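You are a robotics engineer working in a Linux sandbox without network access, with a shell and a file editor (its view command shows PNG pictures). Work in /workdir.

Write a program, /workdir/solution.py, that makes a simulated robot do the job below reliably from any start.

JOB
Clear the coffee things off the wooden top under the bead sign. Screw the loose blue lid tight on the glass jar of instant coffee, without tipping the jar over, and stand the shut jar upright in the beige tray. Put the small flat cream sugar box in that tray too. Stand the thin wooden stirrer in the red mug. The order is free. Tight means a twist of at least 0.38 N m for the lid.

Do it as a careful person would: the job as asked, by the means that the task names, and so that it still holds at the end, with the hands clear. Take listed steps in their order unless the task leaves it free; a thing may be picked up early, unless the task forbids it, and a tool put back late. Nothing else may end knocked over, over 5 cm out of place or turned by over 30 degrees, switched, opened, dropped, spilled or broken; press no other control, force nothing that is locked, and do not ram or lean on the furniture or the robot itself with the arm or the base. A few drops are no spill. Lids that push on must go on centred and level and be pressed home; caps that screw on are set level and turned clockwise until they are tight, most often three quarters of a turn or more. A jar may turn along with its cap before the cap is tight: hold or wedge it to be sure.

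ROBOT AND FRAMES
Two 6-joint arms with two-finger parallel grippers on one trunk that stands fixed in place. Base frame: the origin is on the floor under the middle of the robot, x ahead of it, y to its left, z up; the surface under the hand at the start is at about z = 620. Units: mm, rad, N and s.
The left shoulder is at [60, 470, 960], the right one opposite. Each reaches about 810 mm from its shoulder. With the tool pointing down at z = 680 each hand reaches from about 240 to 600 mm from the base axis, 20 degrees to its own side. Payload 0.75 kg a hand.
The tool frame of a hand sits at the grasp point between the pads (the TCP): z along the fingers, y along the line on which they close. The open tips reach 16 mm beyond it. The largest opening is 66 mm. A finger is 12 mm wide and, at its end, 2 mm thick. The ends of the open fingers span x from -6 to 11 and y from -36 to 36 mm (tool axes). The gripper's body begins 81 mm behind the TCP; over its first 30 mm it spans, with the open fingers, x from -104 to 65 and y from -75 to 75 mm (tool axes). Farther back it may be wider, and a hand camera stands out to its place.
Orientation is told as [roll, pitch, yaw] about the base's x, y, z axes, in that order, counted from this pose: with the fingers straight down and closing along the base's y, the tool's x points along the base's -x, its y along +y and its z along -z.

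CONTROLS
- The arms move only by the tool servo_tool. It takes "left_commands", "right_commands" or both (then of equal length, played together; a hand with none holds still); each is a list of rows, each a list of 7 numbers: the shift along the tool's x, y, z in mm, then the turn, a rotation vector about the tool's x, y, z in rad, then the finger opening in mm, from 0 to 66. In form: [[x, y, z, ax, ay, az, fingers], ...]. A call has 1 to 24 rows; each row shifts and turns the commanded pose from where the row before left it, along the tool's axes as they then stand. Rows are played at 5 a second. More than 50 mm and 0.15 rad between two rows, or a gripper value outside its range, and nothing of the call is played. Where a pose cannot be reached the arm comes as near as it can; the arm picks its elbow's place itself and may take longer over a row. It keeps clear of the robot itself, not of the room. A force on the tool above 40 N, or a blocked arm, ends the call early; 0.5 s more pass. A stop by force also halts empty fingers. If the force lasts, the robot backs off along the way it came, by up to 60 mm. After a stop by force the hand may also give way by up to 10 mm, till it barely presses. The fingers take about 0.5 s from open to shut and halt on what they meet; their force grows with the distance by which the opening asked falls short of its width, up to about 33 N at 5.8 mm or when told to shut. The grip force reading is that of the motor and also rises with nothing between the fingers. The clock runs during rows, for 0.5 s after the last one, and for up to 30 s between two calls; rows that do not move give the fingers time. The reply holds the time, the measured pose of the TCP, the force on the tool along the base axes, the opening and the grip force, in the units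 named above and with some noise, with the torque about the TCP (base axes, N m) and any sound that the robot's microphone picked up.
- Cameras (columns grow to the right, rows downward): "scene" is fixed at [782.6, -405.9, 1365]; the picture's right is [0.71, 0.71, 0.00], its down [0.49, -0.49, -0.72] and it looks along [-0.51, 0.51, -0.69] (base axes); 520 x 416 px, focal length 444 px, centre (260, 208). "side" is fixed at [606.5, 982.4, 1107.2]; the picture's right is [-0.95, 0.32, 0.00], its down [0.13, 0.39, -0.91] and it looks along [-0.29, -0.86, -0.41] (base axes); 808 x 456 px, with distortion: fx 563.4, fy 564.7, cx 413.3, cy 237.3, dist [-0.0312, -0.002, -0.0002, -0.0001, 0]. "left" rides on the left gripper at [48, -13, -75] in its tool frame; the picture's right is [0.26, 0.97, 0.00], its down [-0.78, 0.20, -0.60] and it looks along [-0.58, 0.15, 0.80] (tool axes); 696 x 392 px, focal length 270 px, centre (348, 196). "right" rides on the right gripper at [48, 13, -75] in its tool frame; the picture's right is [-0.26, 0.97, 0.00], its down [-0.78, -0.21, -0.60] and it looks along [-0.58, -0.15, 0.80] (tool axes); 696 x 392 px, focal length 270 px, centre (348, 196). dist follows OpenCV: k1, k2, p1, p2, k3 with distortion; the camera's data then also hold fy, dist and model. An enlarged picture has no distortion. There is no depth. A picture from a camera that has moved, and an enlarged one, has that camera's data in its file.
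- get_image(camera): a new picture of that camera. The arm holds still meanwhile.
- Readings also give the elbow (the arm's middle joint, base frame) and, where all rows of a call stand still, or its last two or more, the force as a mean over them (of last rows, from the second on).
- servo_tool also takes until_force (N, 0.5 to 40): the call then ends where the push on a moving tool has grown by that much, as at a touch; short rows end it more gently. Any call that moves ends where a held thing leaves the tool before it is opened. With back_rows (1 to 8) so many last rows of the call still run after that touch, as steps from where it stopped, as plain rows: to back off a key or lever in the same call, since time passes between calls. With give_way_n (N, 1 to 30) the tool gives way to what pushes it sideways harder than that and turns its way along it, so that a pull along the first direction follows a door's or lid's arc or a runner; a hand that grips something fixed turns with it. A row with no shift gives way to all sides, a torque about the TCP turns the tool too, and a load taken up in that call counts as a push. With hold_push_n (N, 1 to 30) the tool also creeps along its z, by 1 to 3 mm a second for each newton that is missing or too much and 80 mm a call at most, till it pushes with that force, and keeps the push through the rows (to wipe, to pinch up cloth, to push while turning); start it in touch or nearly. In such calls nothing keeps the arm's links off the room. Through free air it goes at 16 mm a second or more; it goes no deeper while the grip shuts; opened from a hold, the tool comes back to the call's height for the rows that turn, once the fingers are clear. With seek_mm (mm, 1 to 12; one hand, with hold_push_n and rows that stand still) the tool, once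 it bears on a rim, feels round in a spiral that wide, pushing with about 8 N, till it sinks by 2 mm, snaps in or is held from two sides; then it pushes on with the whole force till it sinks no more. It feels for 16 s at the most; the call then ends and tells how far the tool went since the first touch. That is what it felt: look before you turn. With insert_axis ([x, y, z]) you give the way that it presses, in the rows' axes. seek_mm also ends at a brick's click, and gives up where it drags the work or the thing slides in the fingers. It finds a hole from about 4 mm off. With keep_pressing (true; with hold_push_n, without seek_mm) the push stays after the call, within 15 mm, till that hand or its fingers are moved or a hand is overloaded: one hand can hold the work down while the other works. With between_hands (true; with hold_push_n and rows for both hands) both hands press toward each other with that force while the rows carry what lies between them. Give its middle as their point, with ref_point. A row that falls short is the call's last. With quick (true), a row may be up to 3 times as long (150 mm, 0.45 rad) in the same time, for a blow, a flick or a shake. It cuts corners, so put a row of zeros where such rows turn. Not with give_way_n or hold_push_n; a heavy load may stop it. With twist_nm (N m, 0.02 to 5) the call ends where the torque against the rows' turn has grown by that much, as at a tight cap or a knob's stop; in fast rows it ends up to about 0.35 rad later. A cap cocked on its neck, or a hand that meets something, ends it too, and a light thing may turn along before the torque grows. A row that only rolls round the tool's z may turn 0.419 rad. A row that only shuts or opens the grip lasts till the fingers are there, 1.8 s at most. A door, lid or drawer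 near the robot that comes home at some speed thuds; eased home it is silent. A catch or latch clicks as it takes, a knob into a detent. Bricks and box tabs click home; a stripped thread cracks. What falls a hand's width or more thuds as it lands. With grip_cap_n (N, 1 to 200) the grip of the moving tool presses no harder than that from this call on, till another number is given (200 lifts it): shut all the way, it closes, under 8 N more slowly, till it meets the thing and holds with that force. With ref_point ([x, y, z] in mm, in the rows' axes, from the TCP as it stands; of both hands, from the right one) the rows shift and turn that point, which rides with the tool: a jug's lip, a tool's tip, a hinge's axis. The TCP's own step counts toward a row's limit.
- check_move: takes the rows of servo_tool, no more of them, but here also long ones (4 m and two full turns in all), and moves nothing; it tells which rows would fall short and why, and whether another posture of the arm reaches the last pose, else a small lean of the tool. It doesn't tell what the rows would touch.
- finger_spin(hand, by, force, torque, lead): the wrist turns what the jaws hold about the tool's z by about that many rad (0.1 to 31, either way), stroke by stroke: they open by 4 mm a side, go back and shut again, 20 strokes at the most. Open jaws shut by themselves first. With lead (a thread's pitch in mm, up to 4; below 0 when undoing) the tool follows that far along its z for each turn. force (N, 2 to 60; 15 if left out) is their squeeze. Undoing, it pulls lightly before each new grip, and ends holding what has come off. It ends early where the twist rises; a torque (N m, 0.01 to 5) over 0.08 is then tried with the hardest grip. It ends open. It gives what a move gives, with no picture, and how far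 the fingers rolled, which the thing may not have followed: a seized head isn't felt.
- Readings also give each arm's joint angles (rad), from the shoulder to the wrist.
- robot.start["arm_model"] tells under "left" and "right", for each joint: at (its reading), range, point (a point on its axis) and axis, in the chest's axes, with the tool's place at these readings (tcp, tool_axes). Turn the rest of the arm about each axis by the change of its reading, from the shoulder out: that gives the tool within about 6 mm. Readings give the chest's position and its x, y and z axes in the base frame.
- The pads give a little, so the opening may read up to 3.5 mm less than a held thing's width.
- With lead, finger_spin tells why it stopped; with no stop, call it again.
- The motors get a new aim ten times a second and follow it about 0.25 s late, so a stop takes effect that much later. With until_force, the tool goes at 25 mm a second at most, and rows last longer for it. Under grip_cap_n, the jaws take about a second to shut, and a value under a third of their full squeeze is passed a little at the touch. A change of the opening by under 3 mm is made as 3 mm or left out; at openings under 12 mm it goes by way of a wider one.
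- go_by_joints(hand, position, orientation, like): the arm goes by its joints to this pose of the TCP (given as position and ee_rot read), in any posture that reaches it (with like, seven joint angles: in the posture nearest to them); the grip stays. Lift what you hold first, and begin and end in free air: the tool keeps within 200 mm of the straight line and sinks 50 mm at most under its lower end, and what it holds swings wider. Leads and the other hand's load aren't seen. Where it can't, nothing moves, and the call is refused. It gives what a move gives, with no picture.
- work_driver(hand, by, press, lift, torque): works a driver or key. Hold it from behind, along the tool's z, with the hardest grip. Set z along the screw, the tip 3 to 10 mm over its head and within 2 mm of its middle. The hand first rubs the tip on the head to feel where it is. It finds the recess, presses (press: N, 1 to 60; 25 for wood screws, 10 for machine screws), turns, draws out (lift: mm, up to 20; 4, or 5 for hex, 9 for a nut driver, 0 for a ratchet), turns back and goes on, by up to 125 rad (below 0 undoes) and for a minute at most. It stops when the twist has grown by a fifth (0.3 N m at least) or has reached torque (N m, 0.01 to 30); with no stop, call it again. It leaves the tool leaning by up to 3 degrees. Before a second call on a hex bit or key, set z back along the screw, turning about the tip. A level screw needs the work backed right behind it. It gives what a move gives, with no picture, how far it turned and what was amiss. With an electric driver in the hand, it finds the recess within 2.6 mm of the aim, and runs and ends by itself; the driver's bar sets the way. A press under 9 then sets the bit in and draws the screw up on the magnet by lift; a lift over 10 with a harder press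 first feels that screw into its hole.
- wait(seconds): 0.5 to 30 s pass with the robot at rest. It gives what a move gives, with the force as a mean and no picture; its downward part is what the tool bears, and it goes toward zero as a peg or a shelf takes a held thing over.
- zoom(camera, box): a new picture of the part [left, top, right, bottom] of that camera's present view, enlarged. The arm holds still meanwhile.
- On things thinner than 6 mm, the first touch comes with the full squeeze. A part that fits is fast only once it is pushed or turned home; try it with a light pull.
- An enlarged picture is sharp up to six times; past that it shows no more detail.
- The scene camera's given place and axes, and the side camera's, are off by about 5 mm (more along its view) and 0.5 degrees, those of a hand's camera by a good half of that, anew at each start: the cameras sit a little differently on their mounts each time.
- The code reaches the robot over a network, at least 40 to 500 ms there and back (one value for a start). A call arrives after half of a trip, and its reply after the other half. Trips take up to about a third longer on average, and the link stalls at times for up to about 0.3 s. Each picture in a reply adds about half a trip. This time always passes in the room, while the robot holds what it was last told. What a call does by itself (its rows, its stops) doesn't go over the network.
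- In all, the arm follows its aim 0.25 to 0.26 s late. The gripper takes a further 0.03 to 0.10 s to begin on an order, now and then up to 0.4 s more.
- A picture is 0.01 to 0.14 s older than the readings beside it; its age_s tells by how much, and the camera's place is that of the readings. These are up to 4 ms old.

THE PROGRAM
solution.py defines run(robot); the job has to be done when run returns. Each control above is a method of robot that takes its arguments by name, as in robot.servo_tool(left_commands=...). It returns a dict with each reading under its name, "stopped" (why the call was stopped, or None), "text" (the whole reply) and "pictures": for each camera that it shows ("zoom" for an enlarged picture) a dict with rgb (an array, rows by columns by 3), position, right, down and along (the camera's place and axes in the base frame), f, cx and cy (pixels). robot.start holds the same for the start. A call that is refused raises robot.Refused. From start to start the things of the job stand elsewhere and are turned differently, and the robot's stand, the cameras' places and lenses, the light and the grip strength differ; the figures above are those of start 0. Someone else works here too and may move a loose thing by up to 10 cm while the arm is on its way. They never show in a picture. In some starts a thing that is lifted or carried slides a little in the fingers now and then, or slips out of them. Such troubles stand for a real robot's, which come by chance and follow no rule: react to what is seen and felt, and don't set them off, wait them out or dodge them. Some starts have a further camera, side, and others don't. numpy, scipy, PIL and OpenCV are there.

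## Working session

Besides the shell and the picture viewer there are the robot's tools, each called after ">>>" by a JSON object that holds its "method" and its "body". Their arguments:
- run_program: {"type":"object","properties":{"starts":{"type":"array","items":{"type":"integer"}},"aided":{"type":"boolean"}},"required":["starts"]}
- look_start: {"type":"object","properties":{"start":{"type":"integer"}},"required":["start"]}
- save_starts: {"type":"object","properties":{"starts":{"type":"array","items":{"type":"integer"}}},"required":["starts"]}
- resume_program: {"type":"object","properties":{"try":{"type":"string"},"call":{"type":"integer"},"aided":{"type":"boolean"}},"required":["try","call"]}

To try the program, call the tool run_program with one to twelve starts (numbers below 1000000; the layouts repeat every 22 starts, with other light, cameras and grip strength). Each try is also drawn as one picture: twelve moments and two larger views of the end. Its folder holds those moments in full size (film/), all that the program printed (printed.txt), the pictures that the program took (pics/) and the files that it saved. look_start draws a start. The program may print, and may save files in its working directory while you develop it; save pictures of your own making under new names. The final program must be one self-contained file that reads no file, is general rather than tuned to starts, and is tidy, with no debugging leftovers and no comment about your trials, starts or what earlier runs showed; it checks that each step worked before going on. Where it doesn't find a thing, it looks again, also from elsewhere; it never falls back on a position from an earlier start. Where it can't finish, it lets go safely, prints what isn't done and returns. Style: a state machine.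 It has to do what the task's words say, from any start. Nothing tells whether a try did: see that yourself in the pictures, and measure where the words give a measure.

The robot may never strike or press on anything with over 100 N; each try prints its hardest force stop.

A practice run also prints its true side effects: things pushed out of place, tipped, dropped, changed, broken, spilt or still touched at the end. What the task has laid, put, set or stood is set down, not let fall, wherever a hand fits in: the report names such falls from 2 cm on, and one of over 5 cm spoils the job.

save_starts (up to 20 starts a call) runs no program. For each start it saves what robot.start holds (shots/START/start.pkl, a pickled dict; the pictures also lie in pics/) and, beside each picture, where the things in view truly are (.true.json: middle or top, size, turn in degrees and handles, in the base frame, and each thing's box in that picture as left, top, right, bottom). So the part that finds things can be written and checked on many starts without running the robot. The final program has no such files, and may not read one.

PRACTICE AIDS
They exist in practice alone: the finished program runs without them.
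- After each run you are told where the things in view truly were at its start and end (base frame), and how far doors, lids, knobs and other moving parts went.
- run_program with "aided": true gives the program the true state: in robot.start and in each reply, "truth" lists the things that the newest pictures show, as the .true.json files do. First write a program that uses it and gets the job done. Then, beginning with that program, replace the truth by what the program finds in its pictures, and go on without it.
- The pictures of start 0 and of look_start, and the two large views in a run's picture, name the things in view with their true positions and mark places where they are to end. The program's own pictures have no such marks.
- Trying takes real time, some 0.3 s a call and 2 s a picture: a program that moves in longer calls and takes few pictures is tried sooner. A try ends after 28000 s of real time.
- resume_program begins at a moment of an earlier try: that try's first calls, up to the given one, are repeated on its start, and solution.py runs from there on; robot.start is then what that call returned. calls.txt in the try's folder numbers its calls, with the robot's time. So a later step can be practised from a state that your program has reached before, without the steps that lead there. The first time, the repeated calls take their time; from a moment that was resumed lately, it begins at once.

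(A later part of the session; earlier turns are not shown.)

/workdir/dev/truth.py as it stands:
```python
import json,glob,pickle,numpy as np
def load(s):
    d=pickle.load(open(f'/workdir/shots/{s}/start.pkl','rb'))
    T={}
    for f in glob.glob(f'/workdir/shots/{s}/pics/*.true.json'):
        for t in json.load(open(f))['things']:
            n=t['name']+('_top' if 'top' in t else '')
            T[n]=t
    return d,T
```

View /workdir/dev/m_scene0.png

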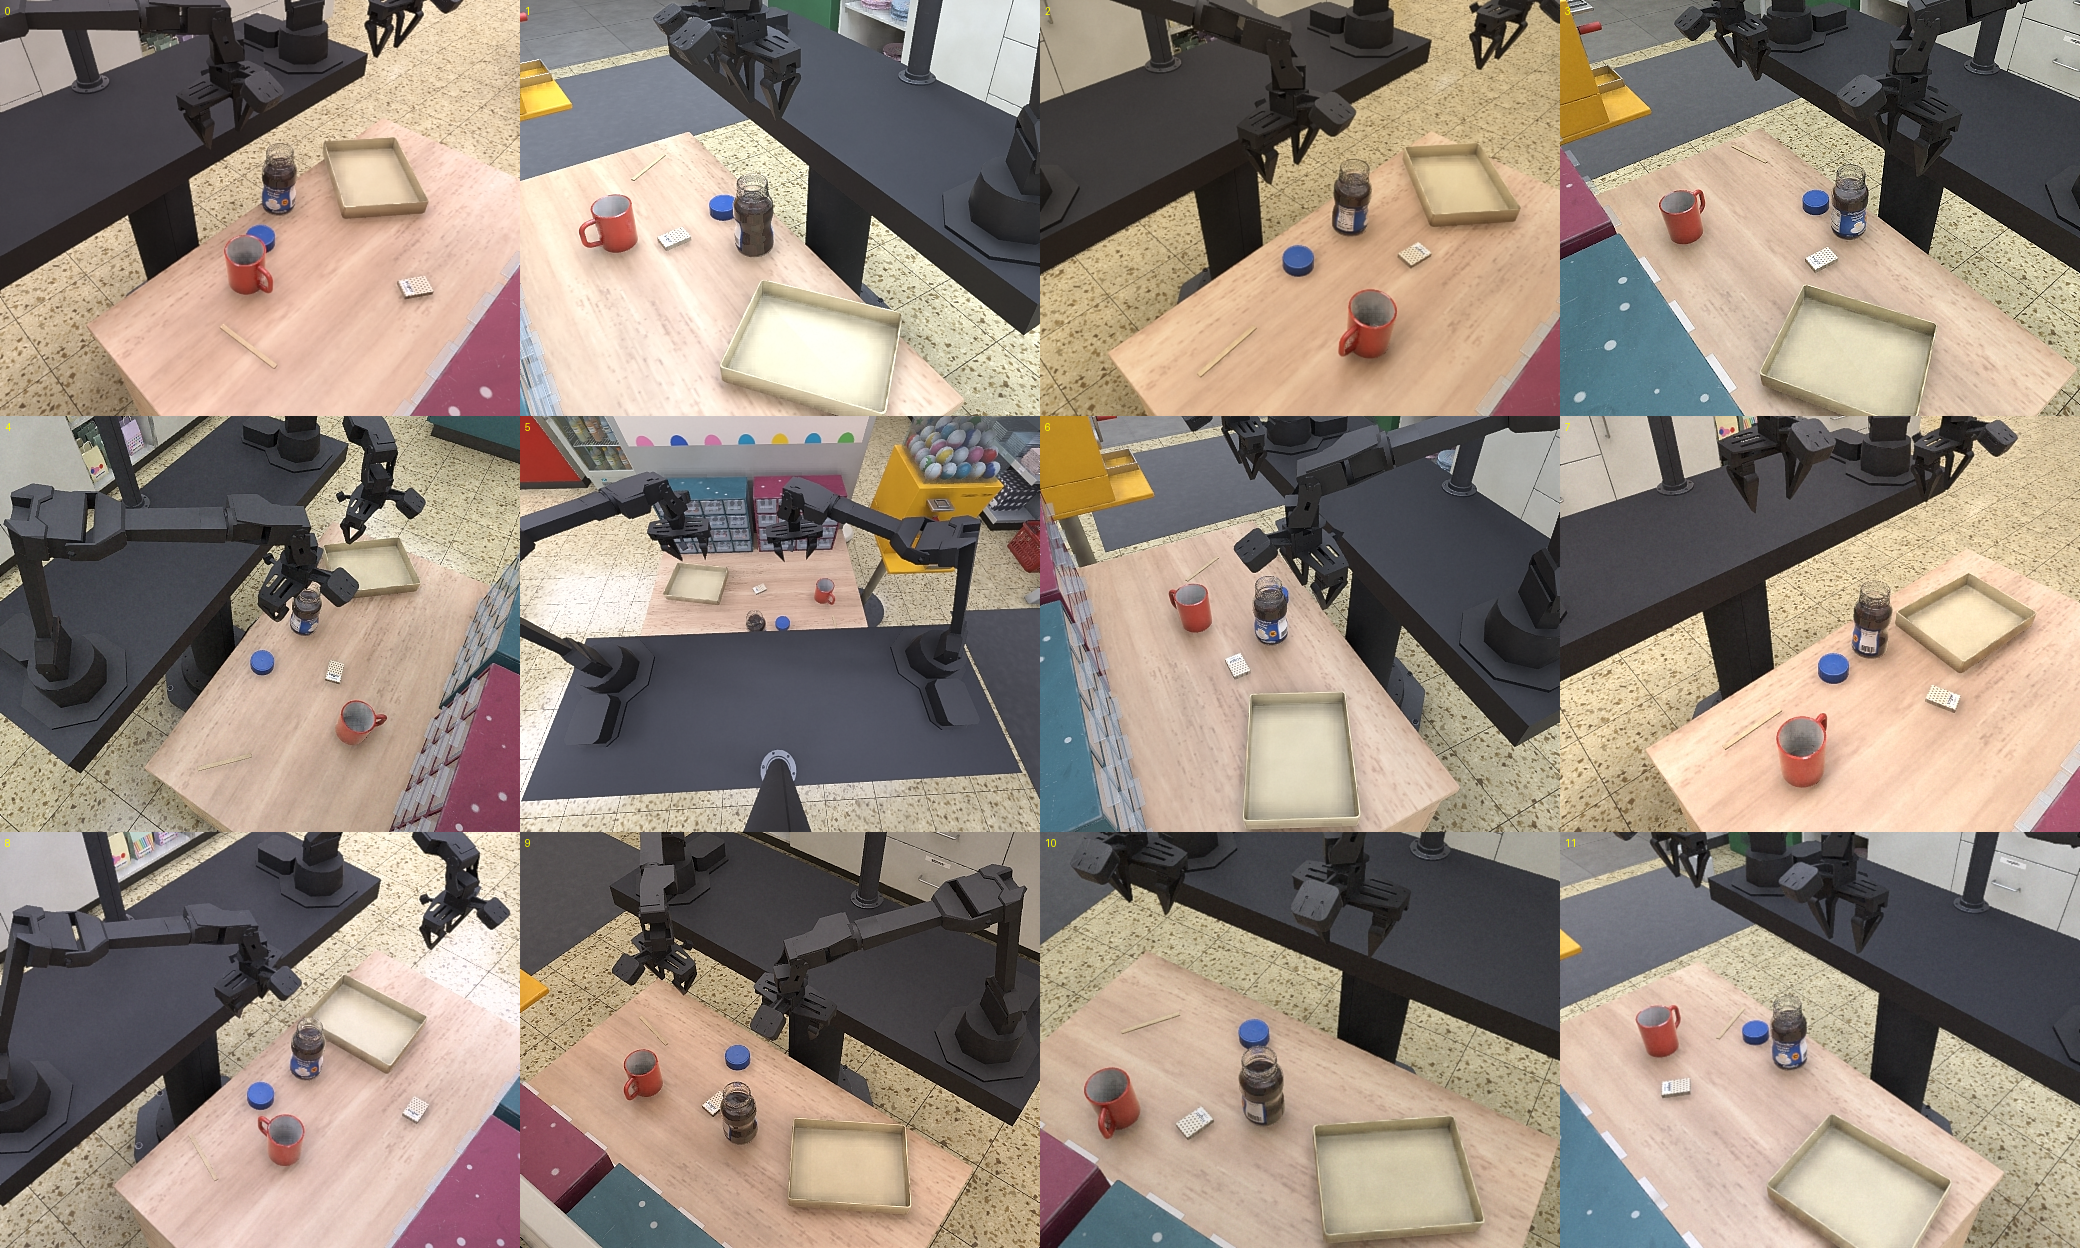

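View /workdir/dev/m_scene1.png

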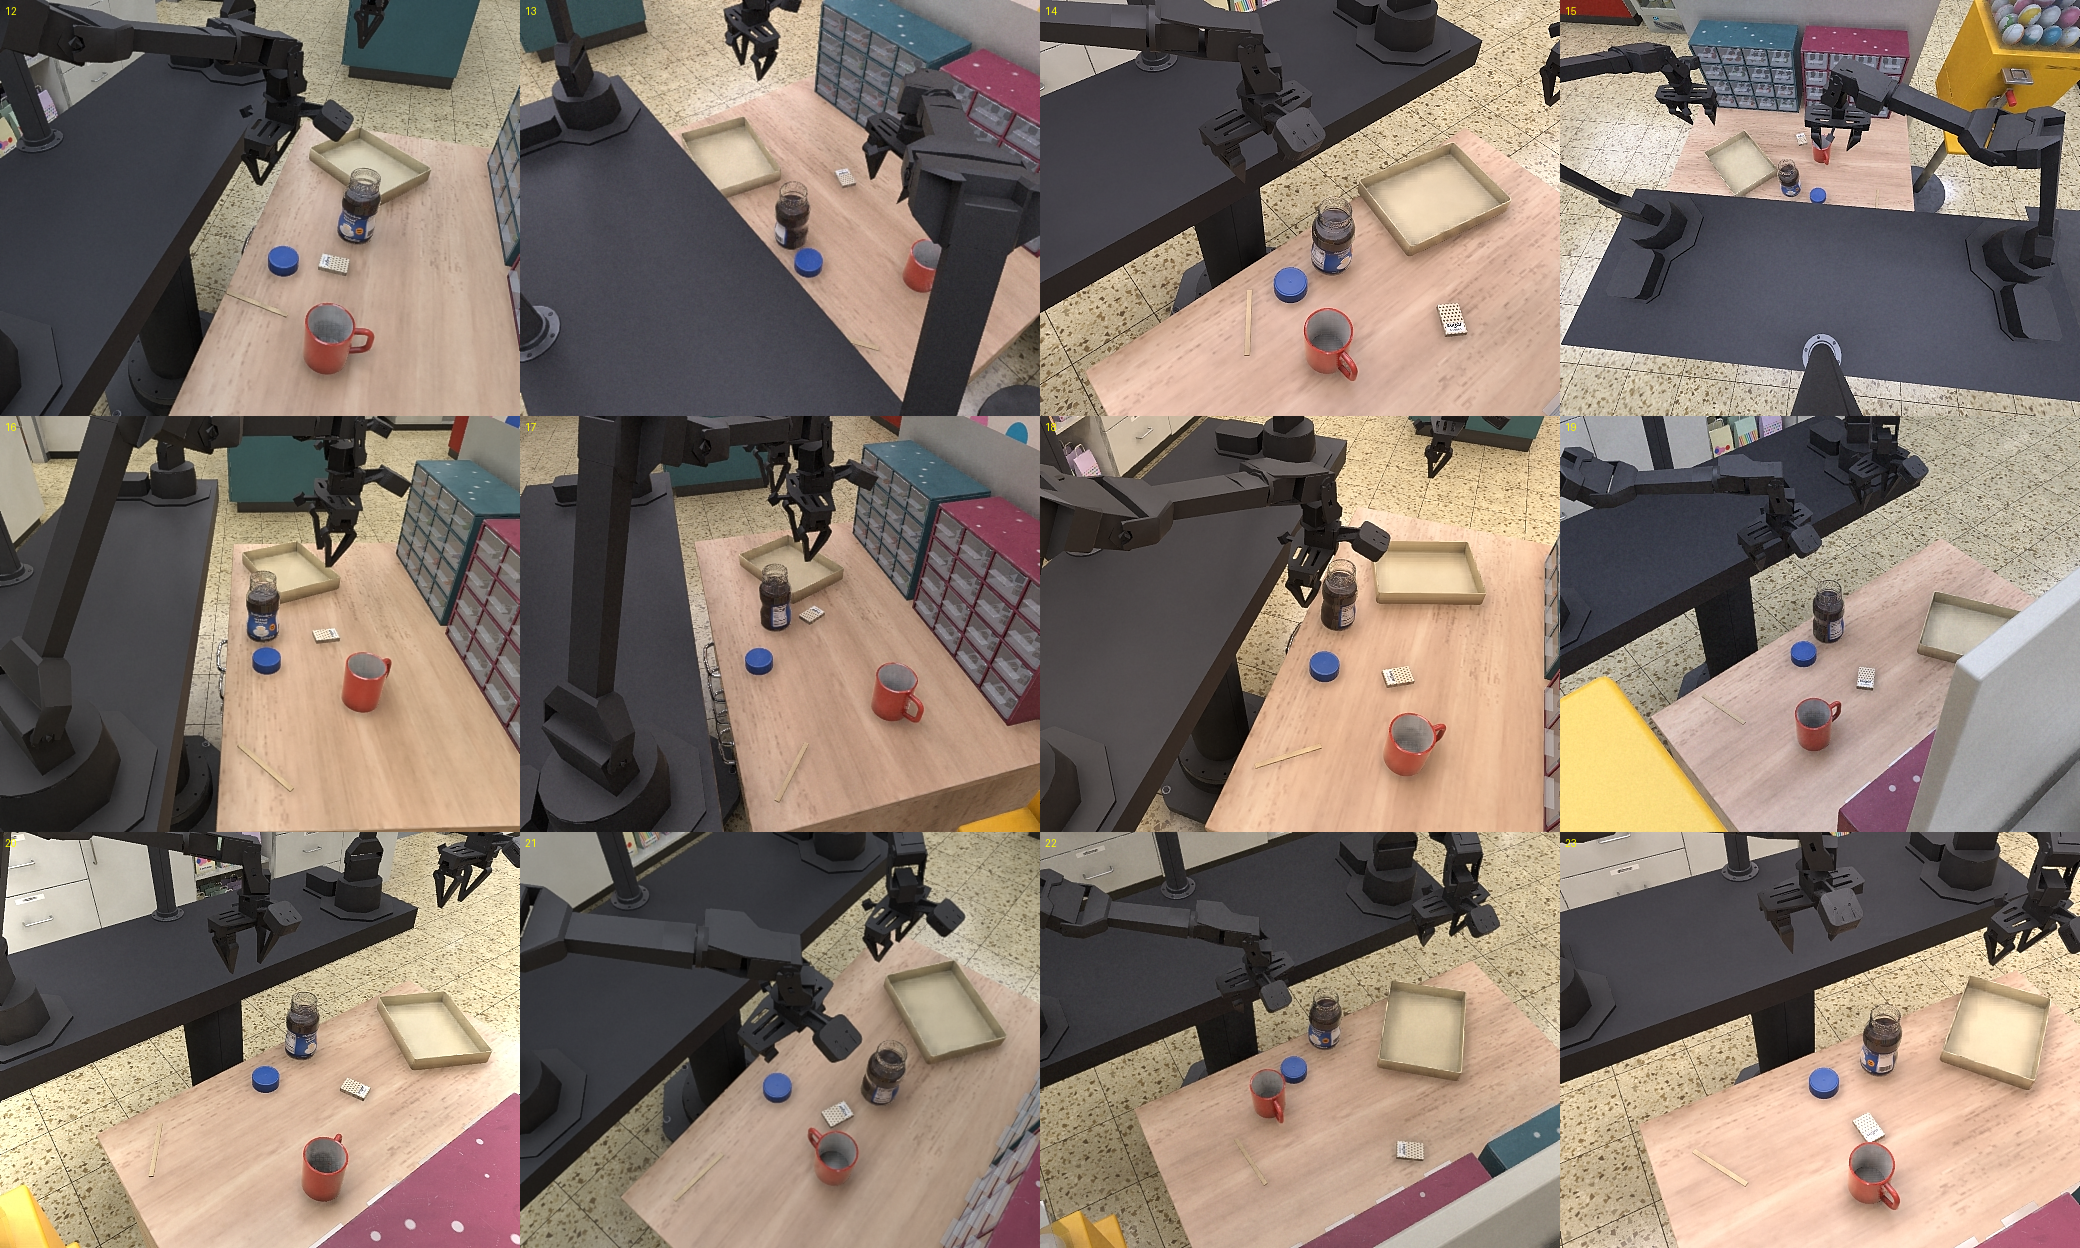

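```bash
cd /workdir; cat > solution.py <<'E'
import numpy as np
def proj(p,X):
    d=np.array(X)-p['position']
    return p['cx']+p['f']*d@p['right']/(d@p['along']), p['cy']+p['f']*d@p['down']/(d@p['along'])
def run(robot):
    s=robot.start
    print(s['truth'])
    T={t['name']:t for t in s['truth'] if 'centre' in t}
    for cam in ['side','scene','right']:
        p=s['pictures'][cam]
        for n,w in [('coffee jar',60),('lid',30),('sugar box',30),('wooden stirrer',50)]:
            u,v=proj(p,T[n]['centre'])
            try:
                r=robot.zoom(camera=cam,box=[int(u-w),int(v-w),int(u+w),int(v+w)])
                print(cam,n,{k:(v if k!='rgb' else v.shape) for k,v in r['pictures']['zoom'].items()})
            except robot.Refused as e: print(cam,n,e)
    print(r['text'])
    print(r.keys())
E
```

```text
(no output)
```

>>> {"method": "run_program", "body": {"starts": [0], "aided": true}}

```text
start 0: the program ran to its end; ended at 3 s after 12 calls; force stops 0; side effects: none; picture: runs/003_start0/film.png
truly, at the start (base frame, mm): coffee jar middle [256.0, 176.0, 701.0], turned 21.0 degrees; wooden stirrer middle [470.0, -134.0, 622.0], turned -174.0 degrees; staff mug0 top [362.0, -33.0, 626.0], turned -2.0 degrees; finished work tray top [361.0, 405.0, 622.0], turned -40.0 degrees; sugar box middle [619.0, 189.0, 626.0], turned -34.0 degrees; mug middle [381.0, -34.0, 668.0], turned -2.0 degrees; lid middle [310.0, 60.0, 633.0], turned -90.0 degrees; finished work tray middle [361.0, 405.0, 640.0], turned -40.0 degrees
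truly, at the end (base frame, mm): coffee jar middle [256.0, 176.0, 701.0], turned 21.0 degrees; wooden stirrer middle [470.0, -134.0, 622.0], turned -174.0 degrees; staff mug0 top [362.0, -33.0, 626.0], turned -2.0 degrees; finished work tray top [361.0, 405.0, 622.0], turned -40.0 degrees; sugar box middle [619.0, 189.0, 626.0], turned -34.0 degrees; mug middle [381.0, -34.0, 668.0], turned -2.0 degrees; lid middle [310.0, 60.0, 633.0], turned -90.0 degrees; finished work tray middle [361.0, 405.0, 640.0], turned -40.0 degrees
long': array([-0.2939, -0.861 , -0.415 ]), 'f': 4251.5, 'cx': 1709.4, 'cy': -390.5, 'age_s': 0.086, 'rgb': (455, 808, 3)}
side wooden stirrer {'position': array([ 606.5,  982.4, 1107.2]), 'right': array([-0.9464,  0.323 ,  0.    ]), 'down': array([ 0.1341,  0.3928, -0.9098]), 'along': array([-0.2939, -0.861 , -0.415 ]), 'f': 2564.8, 'cx': 902.5, 'cy': 260.8, 'age_s': 0.075, 'rgb': (455, 808, 3)}
scene coffee jar {'position': array([ 782.6, -405.9, 1365. ]), 'right': array([0.7074, 0.7068, 0.    ]), 'down': array([ 0.4868, -0.4872, -0.725 ]), 'along': array([-0.5124,  0.5129, -0.6887]), 'f': 1538.1, 'cx': 204.5, 'cy': 298.1, 'age_s': 0.081, 'rgb': (416, 520, 3)}
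scene lid {'position': array([ 782.6, -405.9, 1365. ]), 'right': array([0.7074, 0.7068, 0.    ]), 'down': array([ 0.4868, -0.4872, -0.725 ]), 'along': array([-0.5124,  0.5129, -0.6887]), 'f': 3076.3, 'cx': 280.8, 'cy': -20.8, 'age_s': 0.073, 'rgb': (416, 520, 3)}
scene sugar box {'position': array([ 782.6, -405.9, 1365. ]), 'right': array([0.7074, 0.7068, 0.    ]), 'down': array([ 0.4868, -0.4872, -0.725 ]), 'along': array([-0.5124,  0.5129, -0.6887]), 'f': 3076.3, 'cx': -780.0, 'cy': -360.5, 'age_s': 0.089, 'rgb': (416, 520, 3)}
scene wooden stirrer {'position': array([ 782.6, -405.9, 1365. ]), 'right': array([0.7074, 0.7068, 0.    ]), 'down': array([ 0.4868, -0.4872, -0.725 ]), 'along': array([-0.5124,  0.5129, -0.6887]), 'f': 1845.8, 'cx': 326.6, 'cy': -366.1, 'age_s': 0.092, 'rgb': (416, 520, 3)}
right coffee jar -106 is not a number from 0 to 392
right lid {'position': array([ 241.9,   12.7, 1004.7]), 'right': array([ 0.2538,  0.9671, -0.0157]), 'down': array([ 0.7789, -0.1948,  0.5962]), 'along': array([ 0.5736, -0.1636, -0.8027]), 'f': 1765.5, 'cx': -17.9, 'cy': 1149.9, 'age_s': 0.089, 'rgb': (392, 696, 3)}
right sugar box {'position': array([ 241.9,   12.7, 1004.7]), 'right': array([ 0.2538,  0.9671, -0.0157]), 'down': array([ 0.7789, -0.1948,  0.5962]), 'along': array([ 0.5735, -0.1636, -0.8027]), 'f': 1765.5, 'cx': -625.5, 'cy': 78.4, 'age_s': 0.072, 'rgb': (392, 696, 3)}
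right wooden stirrer {'position': array([ 241.9,   12.7, 1004.7]), 'right': array([ 0.2538,  0.9671, -0.0157]), 'down': array([ 0.7789, -0.1947,  0.5962]), 'along': array([ 0.5735, -0.1636, -0.8027]), 'f': 1059.3, 'cx': 528.3, 'cy': 247.0, 'age_s': 0.098, 'rgb': (392, 696, 3)}
3.92 times; it has an f, cx and cy of its own
dict_keys(['stopped', 'text', '3.92 times; it has an f, cx and cy of its own', 'truth', 'pictures'])
```

```bash
cd /workdir; ls -R runs/003_start0; cat runs/003_start0/calls.txt; python3 - <<'E'
from PIL import Image
import glob
fs=sorted(glob.glob('runs/003_start0/pics/*zoom*.png'))
print(fs)
im=Image.new('RGB',(1616,1400))
pos=[(0,0),(808,0),(0,455),(808,455)]
for f,p in zip(fs[:4],pos): im.paste(Image.open(f),p)
im.paste(Image.open(fs[4]),(0,910)); im.paste(Image.open(fs[5]),(420,910)); im.paste(Image.open(fs[8]),(920,910))
im.save('dev/t.png')
E
```

```text
runs/003_start0:
calls.txt
film
film.png
pics
printed.txt
solution.py

runs/003_start0/film:
00_0s.png
01_0s.png
02_0s.png
03_0s.png
04_0s.png
05_0s.png
06_3s.png
07_3s.png
08_3s.png
09_3s.png
10_3s.png
11_3s.png

runs/003_start0/pics:
000_left.json
000_left.png
000_right.json
000_right.png
000_scene.json
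000_scene.png
000_side.json
000_side.png
001_zoom.json
001_zoom.png
002_zoom.json
002_zoom.png
003_zoom.json
003_zoom.png
004_zoom.json
004_zoom.png
005_zoom.json
005_zoom.png
006_zoom.json
006_zoom.png
007_zoom.json
007_zoom.png
008_zoom.json
008_zoom.png
009_zoom.json
009_zoom.png
010_zoom.json
010_zoom.png
011_zoom.json
011_zoom.png
1 0.1 s zoom
2 0.4 s zoom
3 0.6 s zoom
4 0.9 s zoom
5 1.2 s zoom
6 1.4 s zoom
7 1.7 s zoom
8 2.0 s zoom
9 2.4 s zoom
10 2.7 s zoom
11 2.9 s zoom
['runs/003_start0/pics/001_zoom.png', 'runs/003_start0/pics/002_zoom.png', 'runs/003_start0/pics/003_zoom.png', 'runs/003_start0/pics/004_zoom.png', 'runs/003_start0/pics/005_zoom.png', 'runs/003_start0/pics/006_zoom.png', 'runs/003_start0/pics/007_zoom.png', 'runs/003_start0/pics/008_zoom.png', 'runs/003_start0/pics/009_zoom.png', 'runs/003_start0/pics/010_zoom.png', 'runs/003_start0/pics/011_zoom.png']
```

View /workdir/dev/t.png

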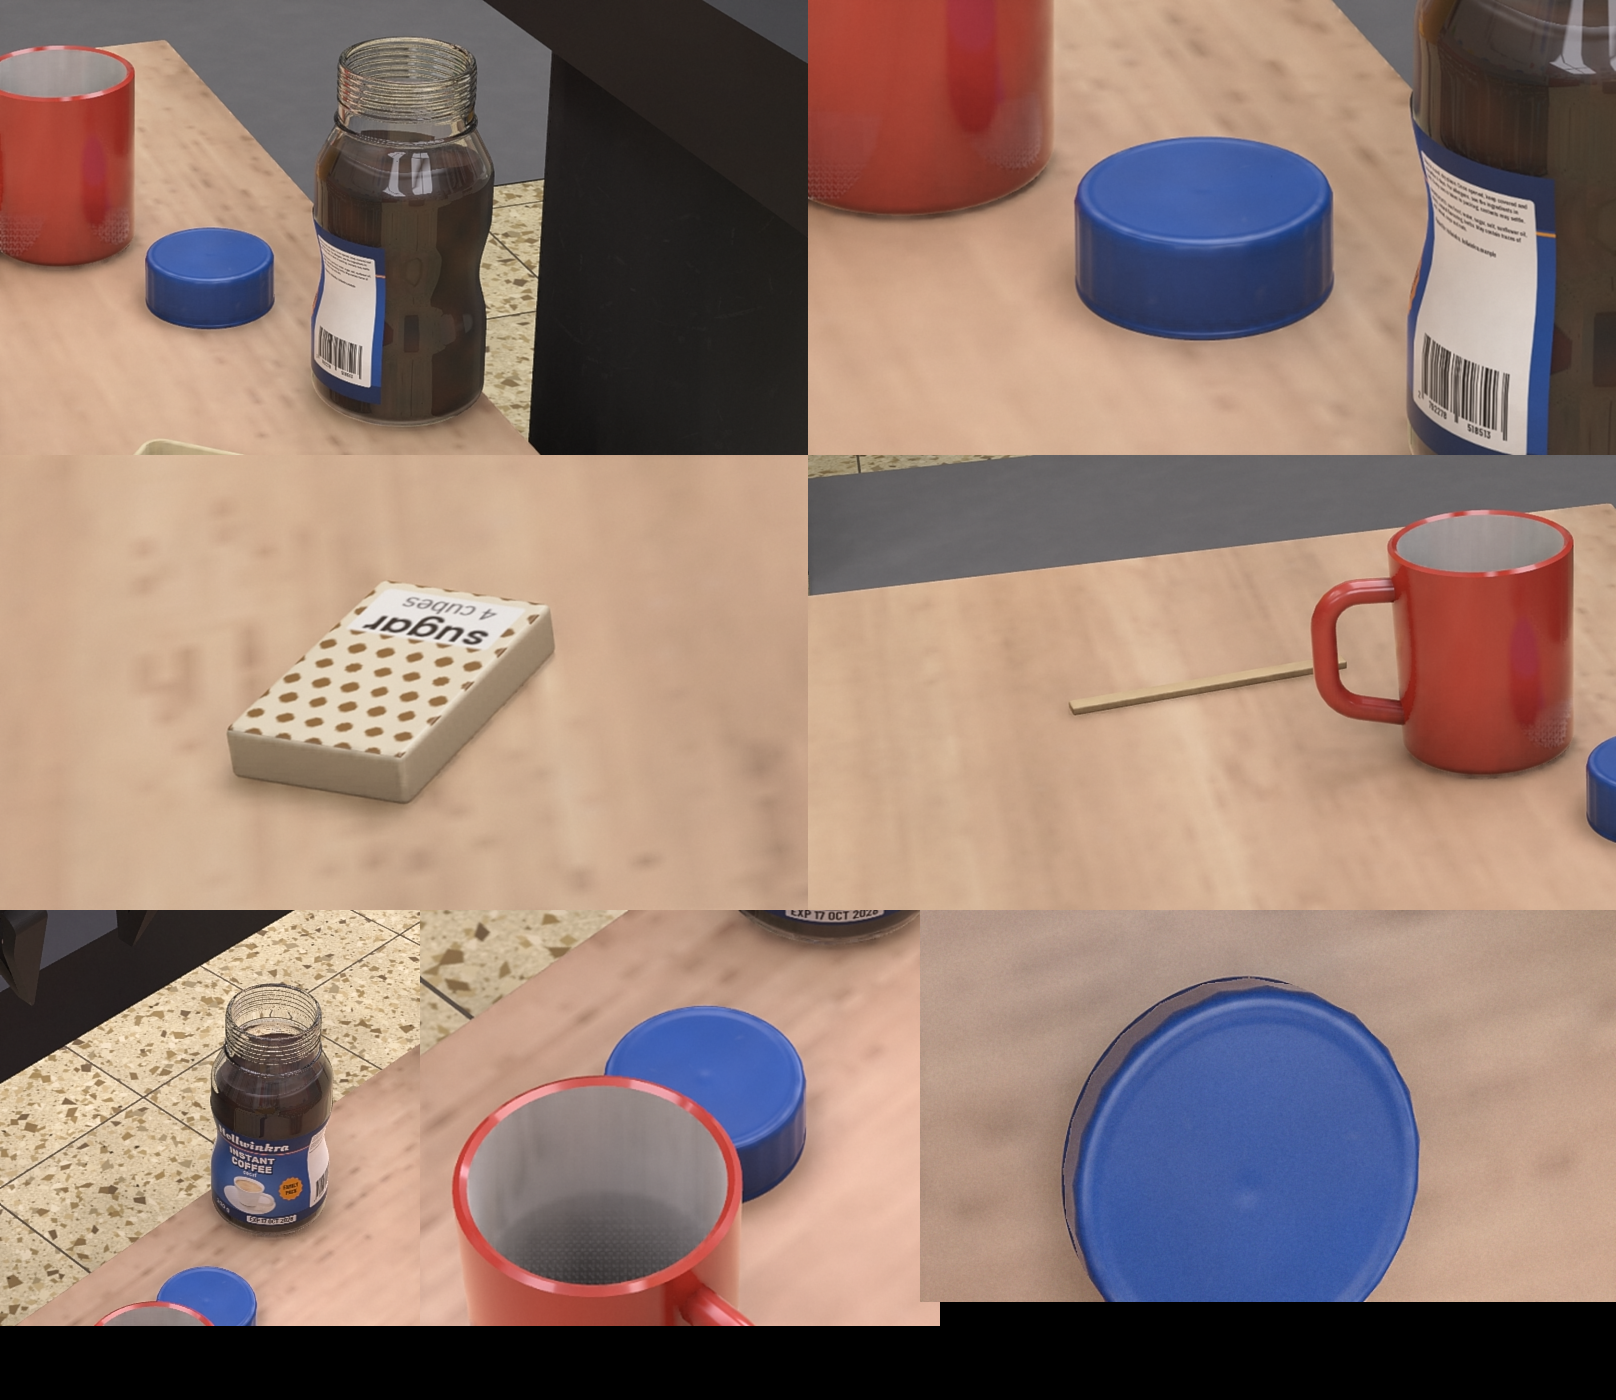

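```bash
cd /workdir; cat > solution.py <<'E'
import numpy as np, os, sys, time
def show(tag,r,h='right'):
    print(tag, r.get('time_s'), r.get(h+'_position'), r.get(h+'_ee_rot'), r.get(h+'_force'), r.get(h+'_ft_torque'), r.get(h+'_grip_width'), r.get(h+'_joint angles'), r['stopped'], list(r['pictures']))
def run(robot):
    print(os.getcwd(), os.listdir('.'), os.path.exists('/workdir/dev/truth.py'), [m for m in dir(robot) if m[0]!='_'])
    show('start',robot.start)
    z=[0,0,0,0,0,0,66]
    r=robot.servo_tool(right_commands=[z]); show('zero',r); print(r['text']); print(r.keys())
    r=robot.servo_tool(right_commands=[z]); show('zero',r)
    r=robot.servo_tool(right_commands=[[0,-25,0,0,0,0,66]]*4); show('y-100',r)
    r=robot.servo_tool(right_commands=[z]); show('zero',r)
    r=robot.servo_tool(right_commands=[z]); show('zero',r)
    r=robot.servo_tool(right_commands=[[0,0,25,0,0,0,66]]*4); show('z+100',r)
    r=robot.servo_tool(right_commands=[z]); show('zero',r)
    for i in range(8):
        r=robot.servo_tool(right_commands=[[0,1,0,0,0,0,66]]); show('y+1',r)
    for i in range(8):
        r=robot.servo_tool(right_commands=[[0,-1,0,0,0,0,66]]); show('y-1',r)
    for i in range(8):
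        r=robot.servo_tool(right_commands=[[-1,0,0,0,0,0,66]]); show('x-1',r)
    for i in range(8):
        r=robot.servo_tool(right_commands=[[0,0,-2,0,0,0,66]]); show('z-2',r)
    r=robot.servo_tool(right_commands=[[0,0,0,0,0,0.3,66]]*5); show('roll',r)
    r=robot.servo_tool(right_commands=[[0,0,0,0,0,-0.3,66]]*5); show('roll',r)
    r=robot.wait(seconds=1); show('wait',r); print(r['text'])
    r=robot.get_image(camera='right'); print(r['text'], r.keys())
    r=robot.check_move(right_commands=[[0,400,0,0,0,0,66]]); print(r)
    r=robot.go_by_joints(hand='right',position=[350,-200,850],orientation=[0,0,0.5]); show('gbj',r); print(r['text'])
E
```

```text
(no output)
```

>>> {"method": "run_program", "body": {"starts": [0]}}

```text
start 0: the program ran to its end; ended at 42 s after 45 calls; force stops 0; side effects: none; picture: runs/004_start0/film.png
truly, at the start (base frame, mm): coffee jar middle [256.0, 176.0, 701.0], turned 21.0 degrees; wooden stirrer middle [470.0, -134.0, 622.0], turned -174.0 degrees; staff mug0 top [362.0, -33.0, 626.0], turned -2.0 degrees; finished work tray top [361.0, 405.0, 622.0], turned -40.0 degrees; sugar box middle [619.0, 189.0, 626.0], turned -34.0 degrees; mug middle [381.0, -34.0, 668.0], turned -2.0 degrees; lid middle [310.0, 60.0, 633.0], turned -90.0 degrees; finished work tray middle [361.0, 405.0, 640.0], turned -40.0 degrees
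truly, at the end (base frame, mm): coffee jar middle [256.0, 176.0, 701.0], turned 21.0 degrees; wooden stirrer middle [470.0, -134.0, 622.0], turned -174.0 degrees; staff mug0 top [362.0, -33.0, 626.0], turned -2.0 degrees; finished work tray top [361.0, 405.0, 622.0], turned -40.0 degrees; sugar box middle [619.0, 189.0, 626.0], turned -34.0 degrees; mug middle [381.0, -34.0, 668.0], turned -2.0 degrees; lid middle [310.0, 60.0, 633.0], turned -90.0 degrees; finished work tray middle [361.0, 405.0, 640.0], turned -40.0 degrees; capsule machine crank middle [580.0, -530.0, 901.0], turned to 0.0 degrees (shut 0.0, open 1110.0)
truly, parts that move: capsule machine crank turns from 0 (shut) to 1110 (open) degrees: 0 at the start, 0 to 0 on the way, 0 at the end
l 37.2 [295.2, -104.1, 839.7] [-0.017, -0.026, -1.491] [3.5, 4.8, -5.9] [-0.04, 0.05, 0.01] 66.1 [1.0, 0.468, 0.0, 1.672, -0.002, 1.033, 2.491] None []
roll 38.9 [294.9, -104.6, 840.4] [-0.028, 0.019, -0.009] [-0.7, -1.0, -7.9] [0.31, -0.12, -0.05] 66.1 [0.998, 0.466, 0.0, 1.67, 0.002, 1.038, 1.005] None []
wait 40.5 [295.3, -104.2, 841.1] [-0.026, 0.018, -0.003] [-0.1, 0.6, -7.1] [0.32, -0.1, -0.07] 66.1 [0.998, 0.466, 0.0, 1.67, 0.002, 1.038, 1.0] None []
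time_s: 40.5
left_position: [350.0, 387.6, 977.9]
left_ee_rot: [0.0, 0.005, 0.0]
left_force: [1.0, -0.9, -0.7]
left_mean force: [0.64, -0.16, 0.06]
left_ft_torque: [0.02, 0.01, -0.02]
left_grip_width: 66.1
left_grip_force: 0.2
left_joint angles: [0.276, -0.145, 0.0, 2.012, 0.002, 1.281, 0.274]
left_elbow: [75.2, 466.0, 1265.0]
right_position: [295.3, -104.2, 841.1]
right_ee_rot: [-0.026, 0.018, -0.003]
right_force: [-0.1, 0.6, -7.1]
right_mean force: [-0.36, -0.25, -7.3]
right_ft_torque: [0.32, -0.1, -0.07]
right_grip_width: 66.1
right_grip_force: 0.1
right_joint angles: [0.998, 0.466, 0.0, 1.67, 0.002, 1.038, 1.0]
right_elbow: [161.9, -312.1, 1201.1]
chest position: [0.0, 0.0, 959.9]
chest axes: [[1.0, 0.0, 0.0], [0.0, 1.0, 0.0], [0.0, 0.0, 1.0]]
taken dict_keys(['stopped', 'text', 'taken', 'pictures'])
{'stopped': None, 'text': 'right hand would fall short: row 1 (row 1: joint 2 at its end (1 is at the shoulder); short by 221.0 mm and 0.0 rad; no clear posture reaches the last pose from here)', 'right hand would fall short': 'row 1 (row 1: joint 2 at its end (1 is at the shoulder); short by 221.0 mm and 0.0 rad; no clear posture reaches the last pose from here)', 'pictures': {}}
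gbj 42.4 [346.7, -201.8, 836.1] [-0.009, 0.038, 0.496] [11.9, 12.6, -3.9] [-0.32, 0.26, 0.06] 66.1 [0.752, 0.367, 0.0, 1.861, 0.002, 0.955, 0.253] None []
time_s: 42.4
left_position: [350.1, 387.6, 977.9]
left_ee_rot: [0.0, 0.005, 0.0]
left_force: [1.4, -0.4, -0.2]
left_ft_torque: [0.02, 0.0, 0.01]
left_grip_width: 66.1
left_grip_force: 0.0
left_joint angles: [0.276, -0.145, 0.0, 2.012, 0.003, 1.281, 0.274]
left_elbow: [75.2, 466.0, 1265.0]
right_position: [346.7, -201.8, 836.1]
right_ee_rot: [-0.009, 0.038, 0.496]
right_force: [11.9, 12.6, -3.9]
right_ft_torque: [-0.32, 0.26, 0.06]
right_grip_width: 66.1
right_grip_force: 0.0
right_joint angles: [0.752, 0.367, 0.0, 1.861, 0.002, 0.955, 0.253]
right_elbow: [179.1, -359.2, 1219.0]
chest position: [0.0, 0.0, 959.9]
chest axes: [[1.0, 0.0, 0.0], [0.0, 1.0, 0.0], [0.0, 0.0, 1.0]]
```

```bash
cd /workdir; cat runs/004_start0/printed.txt | head -75 | cut -c1-260
```

```text
/workdir/runs/004_start0 ['.link', 'solution.py', 'printed.txt', 'pics'] True ['Refused', 'start']
start 0.0 [289.0, -0.8, 930.7] [-0.014, 0.005, 0.002] [0.0, -0.8, -0.1] [0.06, -0.07, -0.02] 66.1 [1.117, 0.642, 0.0, 1.044, 0.0, 1.471, 1.115] None ['scene', 'right', 'left', 'side']
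zero 0.8 [288.9, -0.8, 930.6] [-0.014, 0.005, 0.002] [2.7, 5.7, 3.2] [-0.28, 0.19, -0.02] 66.1 [1.117, 0.642, 0.0, 1.044, 0.0, 1.471, 1.115] None []
time_s: 0.8
left_position: [350.6, 387.1, 978.7]
left_ee_rot: [0.0, 0.007, 0.0]
left_force: [5.7, -1.9, 3.3]
left_mean force: [4.68, -1.47, 3.24]
left_ft_torque: [0.13, 0.38, -0.03]
left_grip_width: 66.1
left_grip_force: 0.0
left_joint angles: [0.276, -0.143, 0.0, 2.007, 0.002, 1.285, 0.274]
left_elbow: [75.8, 465.9, 1265.0]
right_position: [288.9, -0.8, 930.6]
right_ee_rot: [-0.014, 0.005, 0.002]
right_force: [2.7, 5.7, 3.2]
right_mean force: [2.66, 4.83, 2.28]
right_ft_torque: [-0.28, 0.19, -0.02]
right_grip_width: 66.1
right_grip_force: 0.0
right_joint angles: [1.117, 0.642, 0.0, 1.044, 0.0, 1.471, 1.115]
right_elbow: [159.9, -266.0, 1165.0]
right joints allow a turn about the tool's z of: [1.92, -4.014]
chest position: [0.0, 0.0, 959.9]
chest axes: [[1.0, 0.0, 0.0], [0.0, 1.0, 0.0], [0.0, 0.0, 1.0]]
dict_keys(['stopped', 'text', 'time_s', 'left_position', 'left_ee_rot', 'left_force', 'left_mean force', 'left_ft_torque', 'left_grip_width', 'left_grip_force', 'left_joint angles', 'left_elbow', 'right_position', 'right_ee_rot', 'right_force', 'right_mean for
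zero 1.7 [288.9, -0.8, 930.6] [-0.014, 0.005, 0.002] [3.5, 4.6, 1.4] [-0.25, 0.16, 0.01] 66.1 [1.117, 0.642, 0.0, 1.044, 0.0, 1.471, 1.115] None []
y-100 3.2 [289.1, -96.3, 926.7] [-0.024, 0.014, 0.002] [10.1, 16.6, 0.4] [-0.32, 0.15, 0.01] 66.1 [1.021, 0.353, 0.0, 1.539, 0.0, 1.279, 1.019] None []
zero 4.0 [289.1, -97.7, 926.3] [-0.026, 0.014, 0.002] [9.2, 16.6, 0.0] [-0.34, 0.17, -0.02] 66.1 [1.019, 0.351, 0.0, 1.545, 0.0, 1.278, 1.018] None []
zero 4.9 [289.1, -97.8, 926.3] [-0.026, 0.014, 0.002] [8.0, 16.7, 0.5] [-0.37, 0.18, -0.02] 66.1 [1.019, 0.349, 0.0, 1.545, 0.0, 1.278, 1.018] None []
z+100 6.4 [288.7, -98.6, 841.7] [0.004, -0.003, 0.002] [2.8, 2.7, 5.1] [-0.31, 0.16, 0.03] 66.1 [1.019, 0.447, 0.0, 1.7, 0.0, 0.99, 1.018] None []
zero 7.3 [288.3, -99.2, 839.9] [0.002, -0.003, 0.002] [3.6, 4.5, 5.0] [-0.31, 0.13, 0.01] 66.1 [1.019, 0.449, 0.0, 1.702, 0.0, 0.986, 1.018] None []
y+1 8.2 [288.0, -99.4, 839.2] [0.0, -0.002, 0.002] [-1.0, -2.6, 3.9] [-0.27, 0.11, 0.02] 66.1 [1.019, 0.45, 0.0, 1.703, 0.0, 0.986, 1.018] None []
y+1 9.1 [287.8, -99.8, 837.2] [-0.003, 0.0, 0.002] [-6.5, -12.4, 1.7] [0.1, -0.1, 0.05] 66.1 [1.019, 0.456, 0.0, 1.703, 0.0, 0.986, 1.018] None []
y+1 9.9 [287.8, -99.7, 836.9] [-0.003, 0.0, 0.002] [-7.5, -14.1, 0.7] [0.22, -0.14, 0.04] 66.1 [1.019, 0.457, 0.0, 1.702, 0.0, 0.986, 1.018] None []
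y+1 10.8 [287.8, -99.5, 836.3] [-0.003, 0.002, 0.002] [-7.9, -14.3, 1.1] [0.1, -0.09, 0.04] 66.1 [1.021, 0.459, 0.0, 1.7, 0.0, 0.986, 1.018] None []
y+1 11.7 [288.4, -98.0, 837.1] [-0.001, 0.0, 0.002] [-7.7, -14.5, 0.3] [0.34, -0.23, 0.08] 66.1 [1.021, 0.461, 0.0, 1.695, 0.0, 0.99, 1.018] None []
y+1 12.5 [289.2, -96.7, 836.8] [-0.001, 0.0, 0.002] [-8.2, -15.7, 1.1] [0.32, -0.22, 0.05] 66.1 [1.021, 0.466, 0.0, 1.686, 0.0, 0.991, 1.018] None []
y+1 13.4 [289.2, -96.5, 836.9] [-0.001, 0.0, 0.002] [-7.2, -14.0, 2.1] [0.34, -0.26, 0.06] 66.1 [1.021, 0.466, 0.0, 1.686, 0.0, 0.991, 1.018] None []
y+1 14.2 [289.2, -95.6, 837.6] [-0.003, 0.0, 0.002] [-8.7, -15.4, 0.5] [0.37, -0.25, 0.09] 66.1 [1.021, 0.468, 0.0, 1.682, 0.0, 0.997, 1.019] None []
y-1 15.1 [289.1, -95.2, 837.1] [-0.003, 0.0, 0.002] [-3.9, -8.7, 0.7] [0.25, -0.14, 0.03] 66.1 [1.023, 0.469, 0.0, 1.679, 0.0, 0.997, 1.019] None []
y-1 16.0 [289.1, -95.1, 837.1] [-0.003, 0.0, 0.002] [-0.7, -1.9, 1.7] [0.05, -0.09, 0.03] 66.1 [1.023, 0.469, 0.0, 1.679, 0.0, 0.997, 1.019] None []
y-1 16.9 [289.2, -95.0, 836.7] [-0.003, 0.0, 0.002] [-0.5, -0.2, 1.4] [-0.02, -0.04, -0.02] 66.1 [1.023, 0.469, 0.0, 1.679, 0.0, 0.997, 1.019] None []
y-1 17.8 [289.3, -95.3, 836.6] [-0.003, 0.002, 0.002] [3.8, 8.5, 2.2] [-0.23, 0.1, -0.02] 66.1 [1.023, 0.469, 0.0, 1.681, 0.0, 0.997, 1.019] None []
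y-1 18.6 [288.5, -96.6, 835.1] [-0.005, 0.002, 0.002] [4.7, 7.8, 3.1] [-0.39, 0.19, -0.01] 66.1 [1.021, 0.469, 0.0, 1.686, 0.0, 0.991, 1.019] None []
y-1 19.5 [288.2, -98.0, 833.9] [-0.007, 0.003, 0.002] [5.0, 9.3, 2.4] [-0.37, 0.17, 0.02] 66.1 [1.021, 0.469, 0.0, 1.689, 0.0, 0.991, 1.018] None []
y-1 20.4 [287.6, -98.7, 833.3] [-0.009, 0.005, 0.002] [5.0, 10.0, 2.0] [-0.37, 0.19, 0.02] 66.1 [1.021, 0.469, 0.0, 1.695, 0.0, 0.99, 1.018] None []
y-1 21.2 [287.0, -100.1, 832.2] [-0.012, 0.007, 0.002] [6.2, 11.1, -0.5] [-0.36, 0.21, -0.02] 66.1 [1.021, 0.469, 0.0, 1.698, 0.0, 0.988, 1.018] None []
x-1 22.1 [287.5, -100.7, 831.9] [-0.012, 0.007, 0.002] [5.2, 9.3, -0.3] [-0.36, 0.16, -0.01] 66.1 [1.019, 0.469, 0.0, 1.7, 0.0, 0.988, 1.016] None []
x-1 23.0 [288.3, -101.2, 831.7] [-0.012, 0.007, 0.002] [1.1, 3.4, -0.8] [-0.22, 0.11, 0.0] 66.1 [1.018, 0.469, 0.0, 1.7, 0.0, 0.988, 1.014] None []
x-1 23.9 [289.3, -101.9, 832.1] [-0.012, 0.007, 0.002] [-2.3, -2.0, -0.9] [-0.06, 0.01, -0.01] 66.1 [1.014, 0.469, 0.0, 1.7, 0.0, 0.988, 1.012] None []
x-1 24.8 [290.5, -102.3, 832.2] [-0.012, 0.007, 0.002] [-2.7, -3.5, -0.7] [0.01, -0.02, 0.0] 66.1 [1.011, 0.469, 0.0, 1.7, 0.0, 0.988, 1.009] None []
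x-1 25.8 [290.9, -102.4, 832.3] [-0.012, 0.007, 0.002] [-3.5, -4.2, -1.8] [0.09, -0.12, -0.02] 66.1 [1.011, 0.469, 0.0, 1.7, 0.0, 0.988, 1.009] None []
x-1 26.7 [293.0, -101.8, 833.4] [-0.009, 0.005, 0.002] [-7.7, -11.3, -1.6] [0.33, -0.24, 0.02] 66.1 [1.007, 0.469, 0.0, 1.695, 0.0, 0.99, 1.005] None []
x-1 27.5 [293.2, -101.6, 833.6] [-0.009, 0.004, 0.0] [-8.3, -10.9, -1.2] [0.3, -0.23, 0.01] 66.1 [1.005, 0.469, 0.0, 1.693, 0.0, 0.99, 1.005] None []
x-1 28.4 [293.6, -102.0, 833.8] [-0.009, 0.005, 0.0] [-7.9, -11.4, -1.7] [0.33, -0.22, 0.01] 66.1 [1.005, 0.469, 0.0, 1.693, 0.0, 0.99, 1.004] None []
z-2 29.3 [294.5, -101.9, 835.2] [-0.011, 0.005, 0.0] [-7.9, -11.4, -2.0] [0.3, -0.23, 0.0] 66.1 [1.004, 0.469, 0.0, 1.688, 0.0, 0.998, 1.002] None []
z-2 30.1 [294.7, -102.3, 835.5] [-0.012, 0.007, 0.0] [-5.3, -8.0, -3.0] [0.28, -0.22, -0.04] 66.1 [1.002, 0.469, 0.0, 1.686, 0.0, 1.0, 1.002] None []
z-2 31.0 [294.3, -103.0, 835.6] [-0.016, 0.009, 0.0] [-6.3, -8.1, -3.7] [0.34, -0.23, -0.04] 66.1 [1.002, 0.469, 0.0, 1.684, 0.0, 1.005, 1.002] None []
z-2 31.9 [294.3, -103.2, 836.0] [-0.018, 0.01, 0.0] [-5.7, -8.1, -3.9] [0.31, -0.22, 0.0] 66.1 [1.002, 0.469, 0.0, 1.684, 0.0, 1.011, 1.002] None []
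z-2 32.8 [293.9, -104.0, 836.5] [-0.021, 0.012, 0.0] [-4.4, -5.6, -6.7] [0.33, -0.25, -0.02] 66.1 [1.002, 0.469, 0.0, 1.682, 0.0, 1.016, 1.002] None []
z-2 33.7 [293.7, -104.2, 837.5] [-0.025, 0.016, 0.0] [-4.1, -6.0, -6.9] [0.31, -0.21, -0.03] 66.1 [1.002, 0.469, 0.0, 1.679, 0.0, 1.025, 1.002] None []
z-2 34.6 [294.3, -103.4, 838.9] [-0.026, 0.015, 0.0] [-3.4, -4.9, -7.3] [0.32, -0.23, -0.01] 66.1 [1.002, 0.469, 0.0, 1.674, 0.0, 1.03, 1.0] None []
z-2 35.5 [294.8, -103.9, 839.3] [-0.026, 0.015, 0.0] [-1.5, -0.8, -7.7] [0.32, -0.25, -0.01] 66.1 [1.0, 0.468, 0.0, 1.672, 0.0, 1.033, 0.998] None []
roll 37.2 [295.2, -104.1, 839.7] [-0.017, -0.026, -1.491] [3.5, 4.8, -5.9] [-0.04, 0.05, 0.01] 66.1 [1.0, 0.468, 0.0, 1.672, -0.002, 1.033, 2.491] None []
roll 38.9 [294.9, -104.6, 840.4] [-0.028, 0.019, -0.009] [-0.7, -1.0, -7.9] [0.31, -0.12, -0.05] 66.1 [0.998, 0.466, 0.0, 1.67, 0.002, 1.038, 1.005] None []
wait 40.5 [295.3, -104.2, 841.1] [-0.026, 0.018, -0.003] [-0.1, 0.6, -7.1] [0.32, -0.1, -0.07] 66.1 [0.998, 0.466, 0.0, 1.67, 0.002, 1.038, 1.0] None []
time_s: 40.5
left_position: [350.0, 387.6, 977.9]
left_ee_rot: [0.0, 0.005, 0.0]
left_force: [1.0, -0.9, -0.7]
left_mean force: [0.64, -0.16, 0.06]
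left_ft_torque: [0.02, 0.01, -0.02]
left_grip_width: 66.1
left_grip_force: 0.2
```

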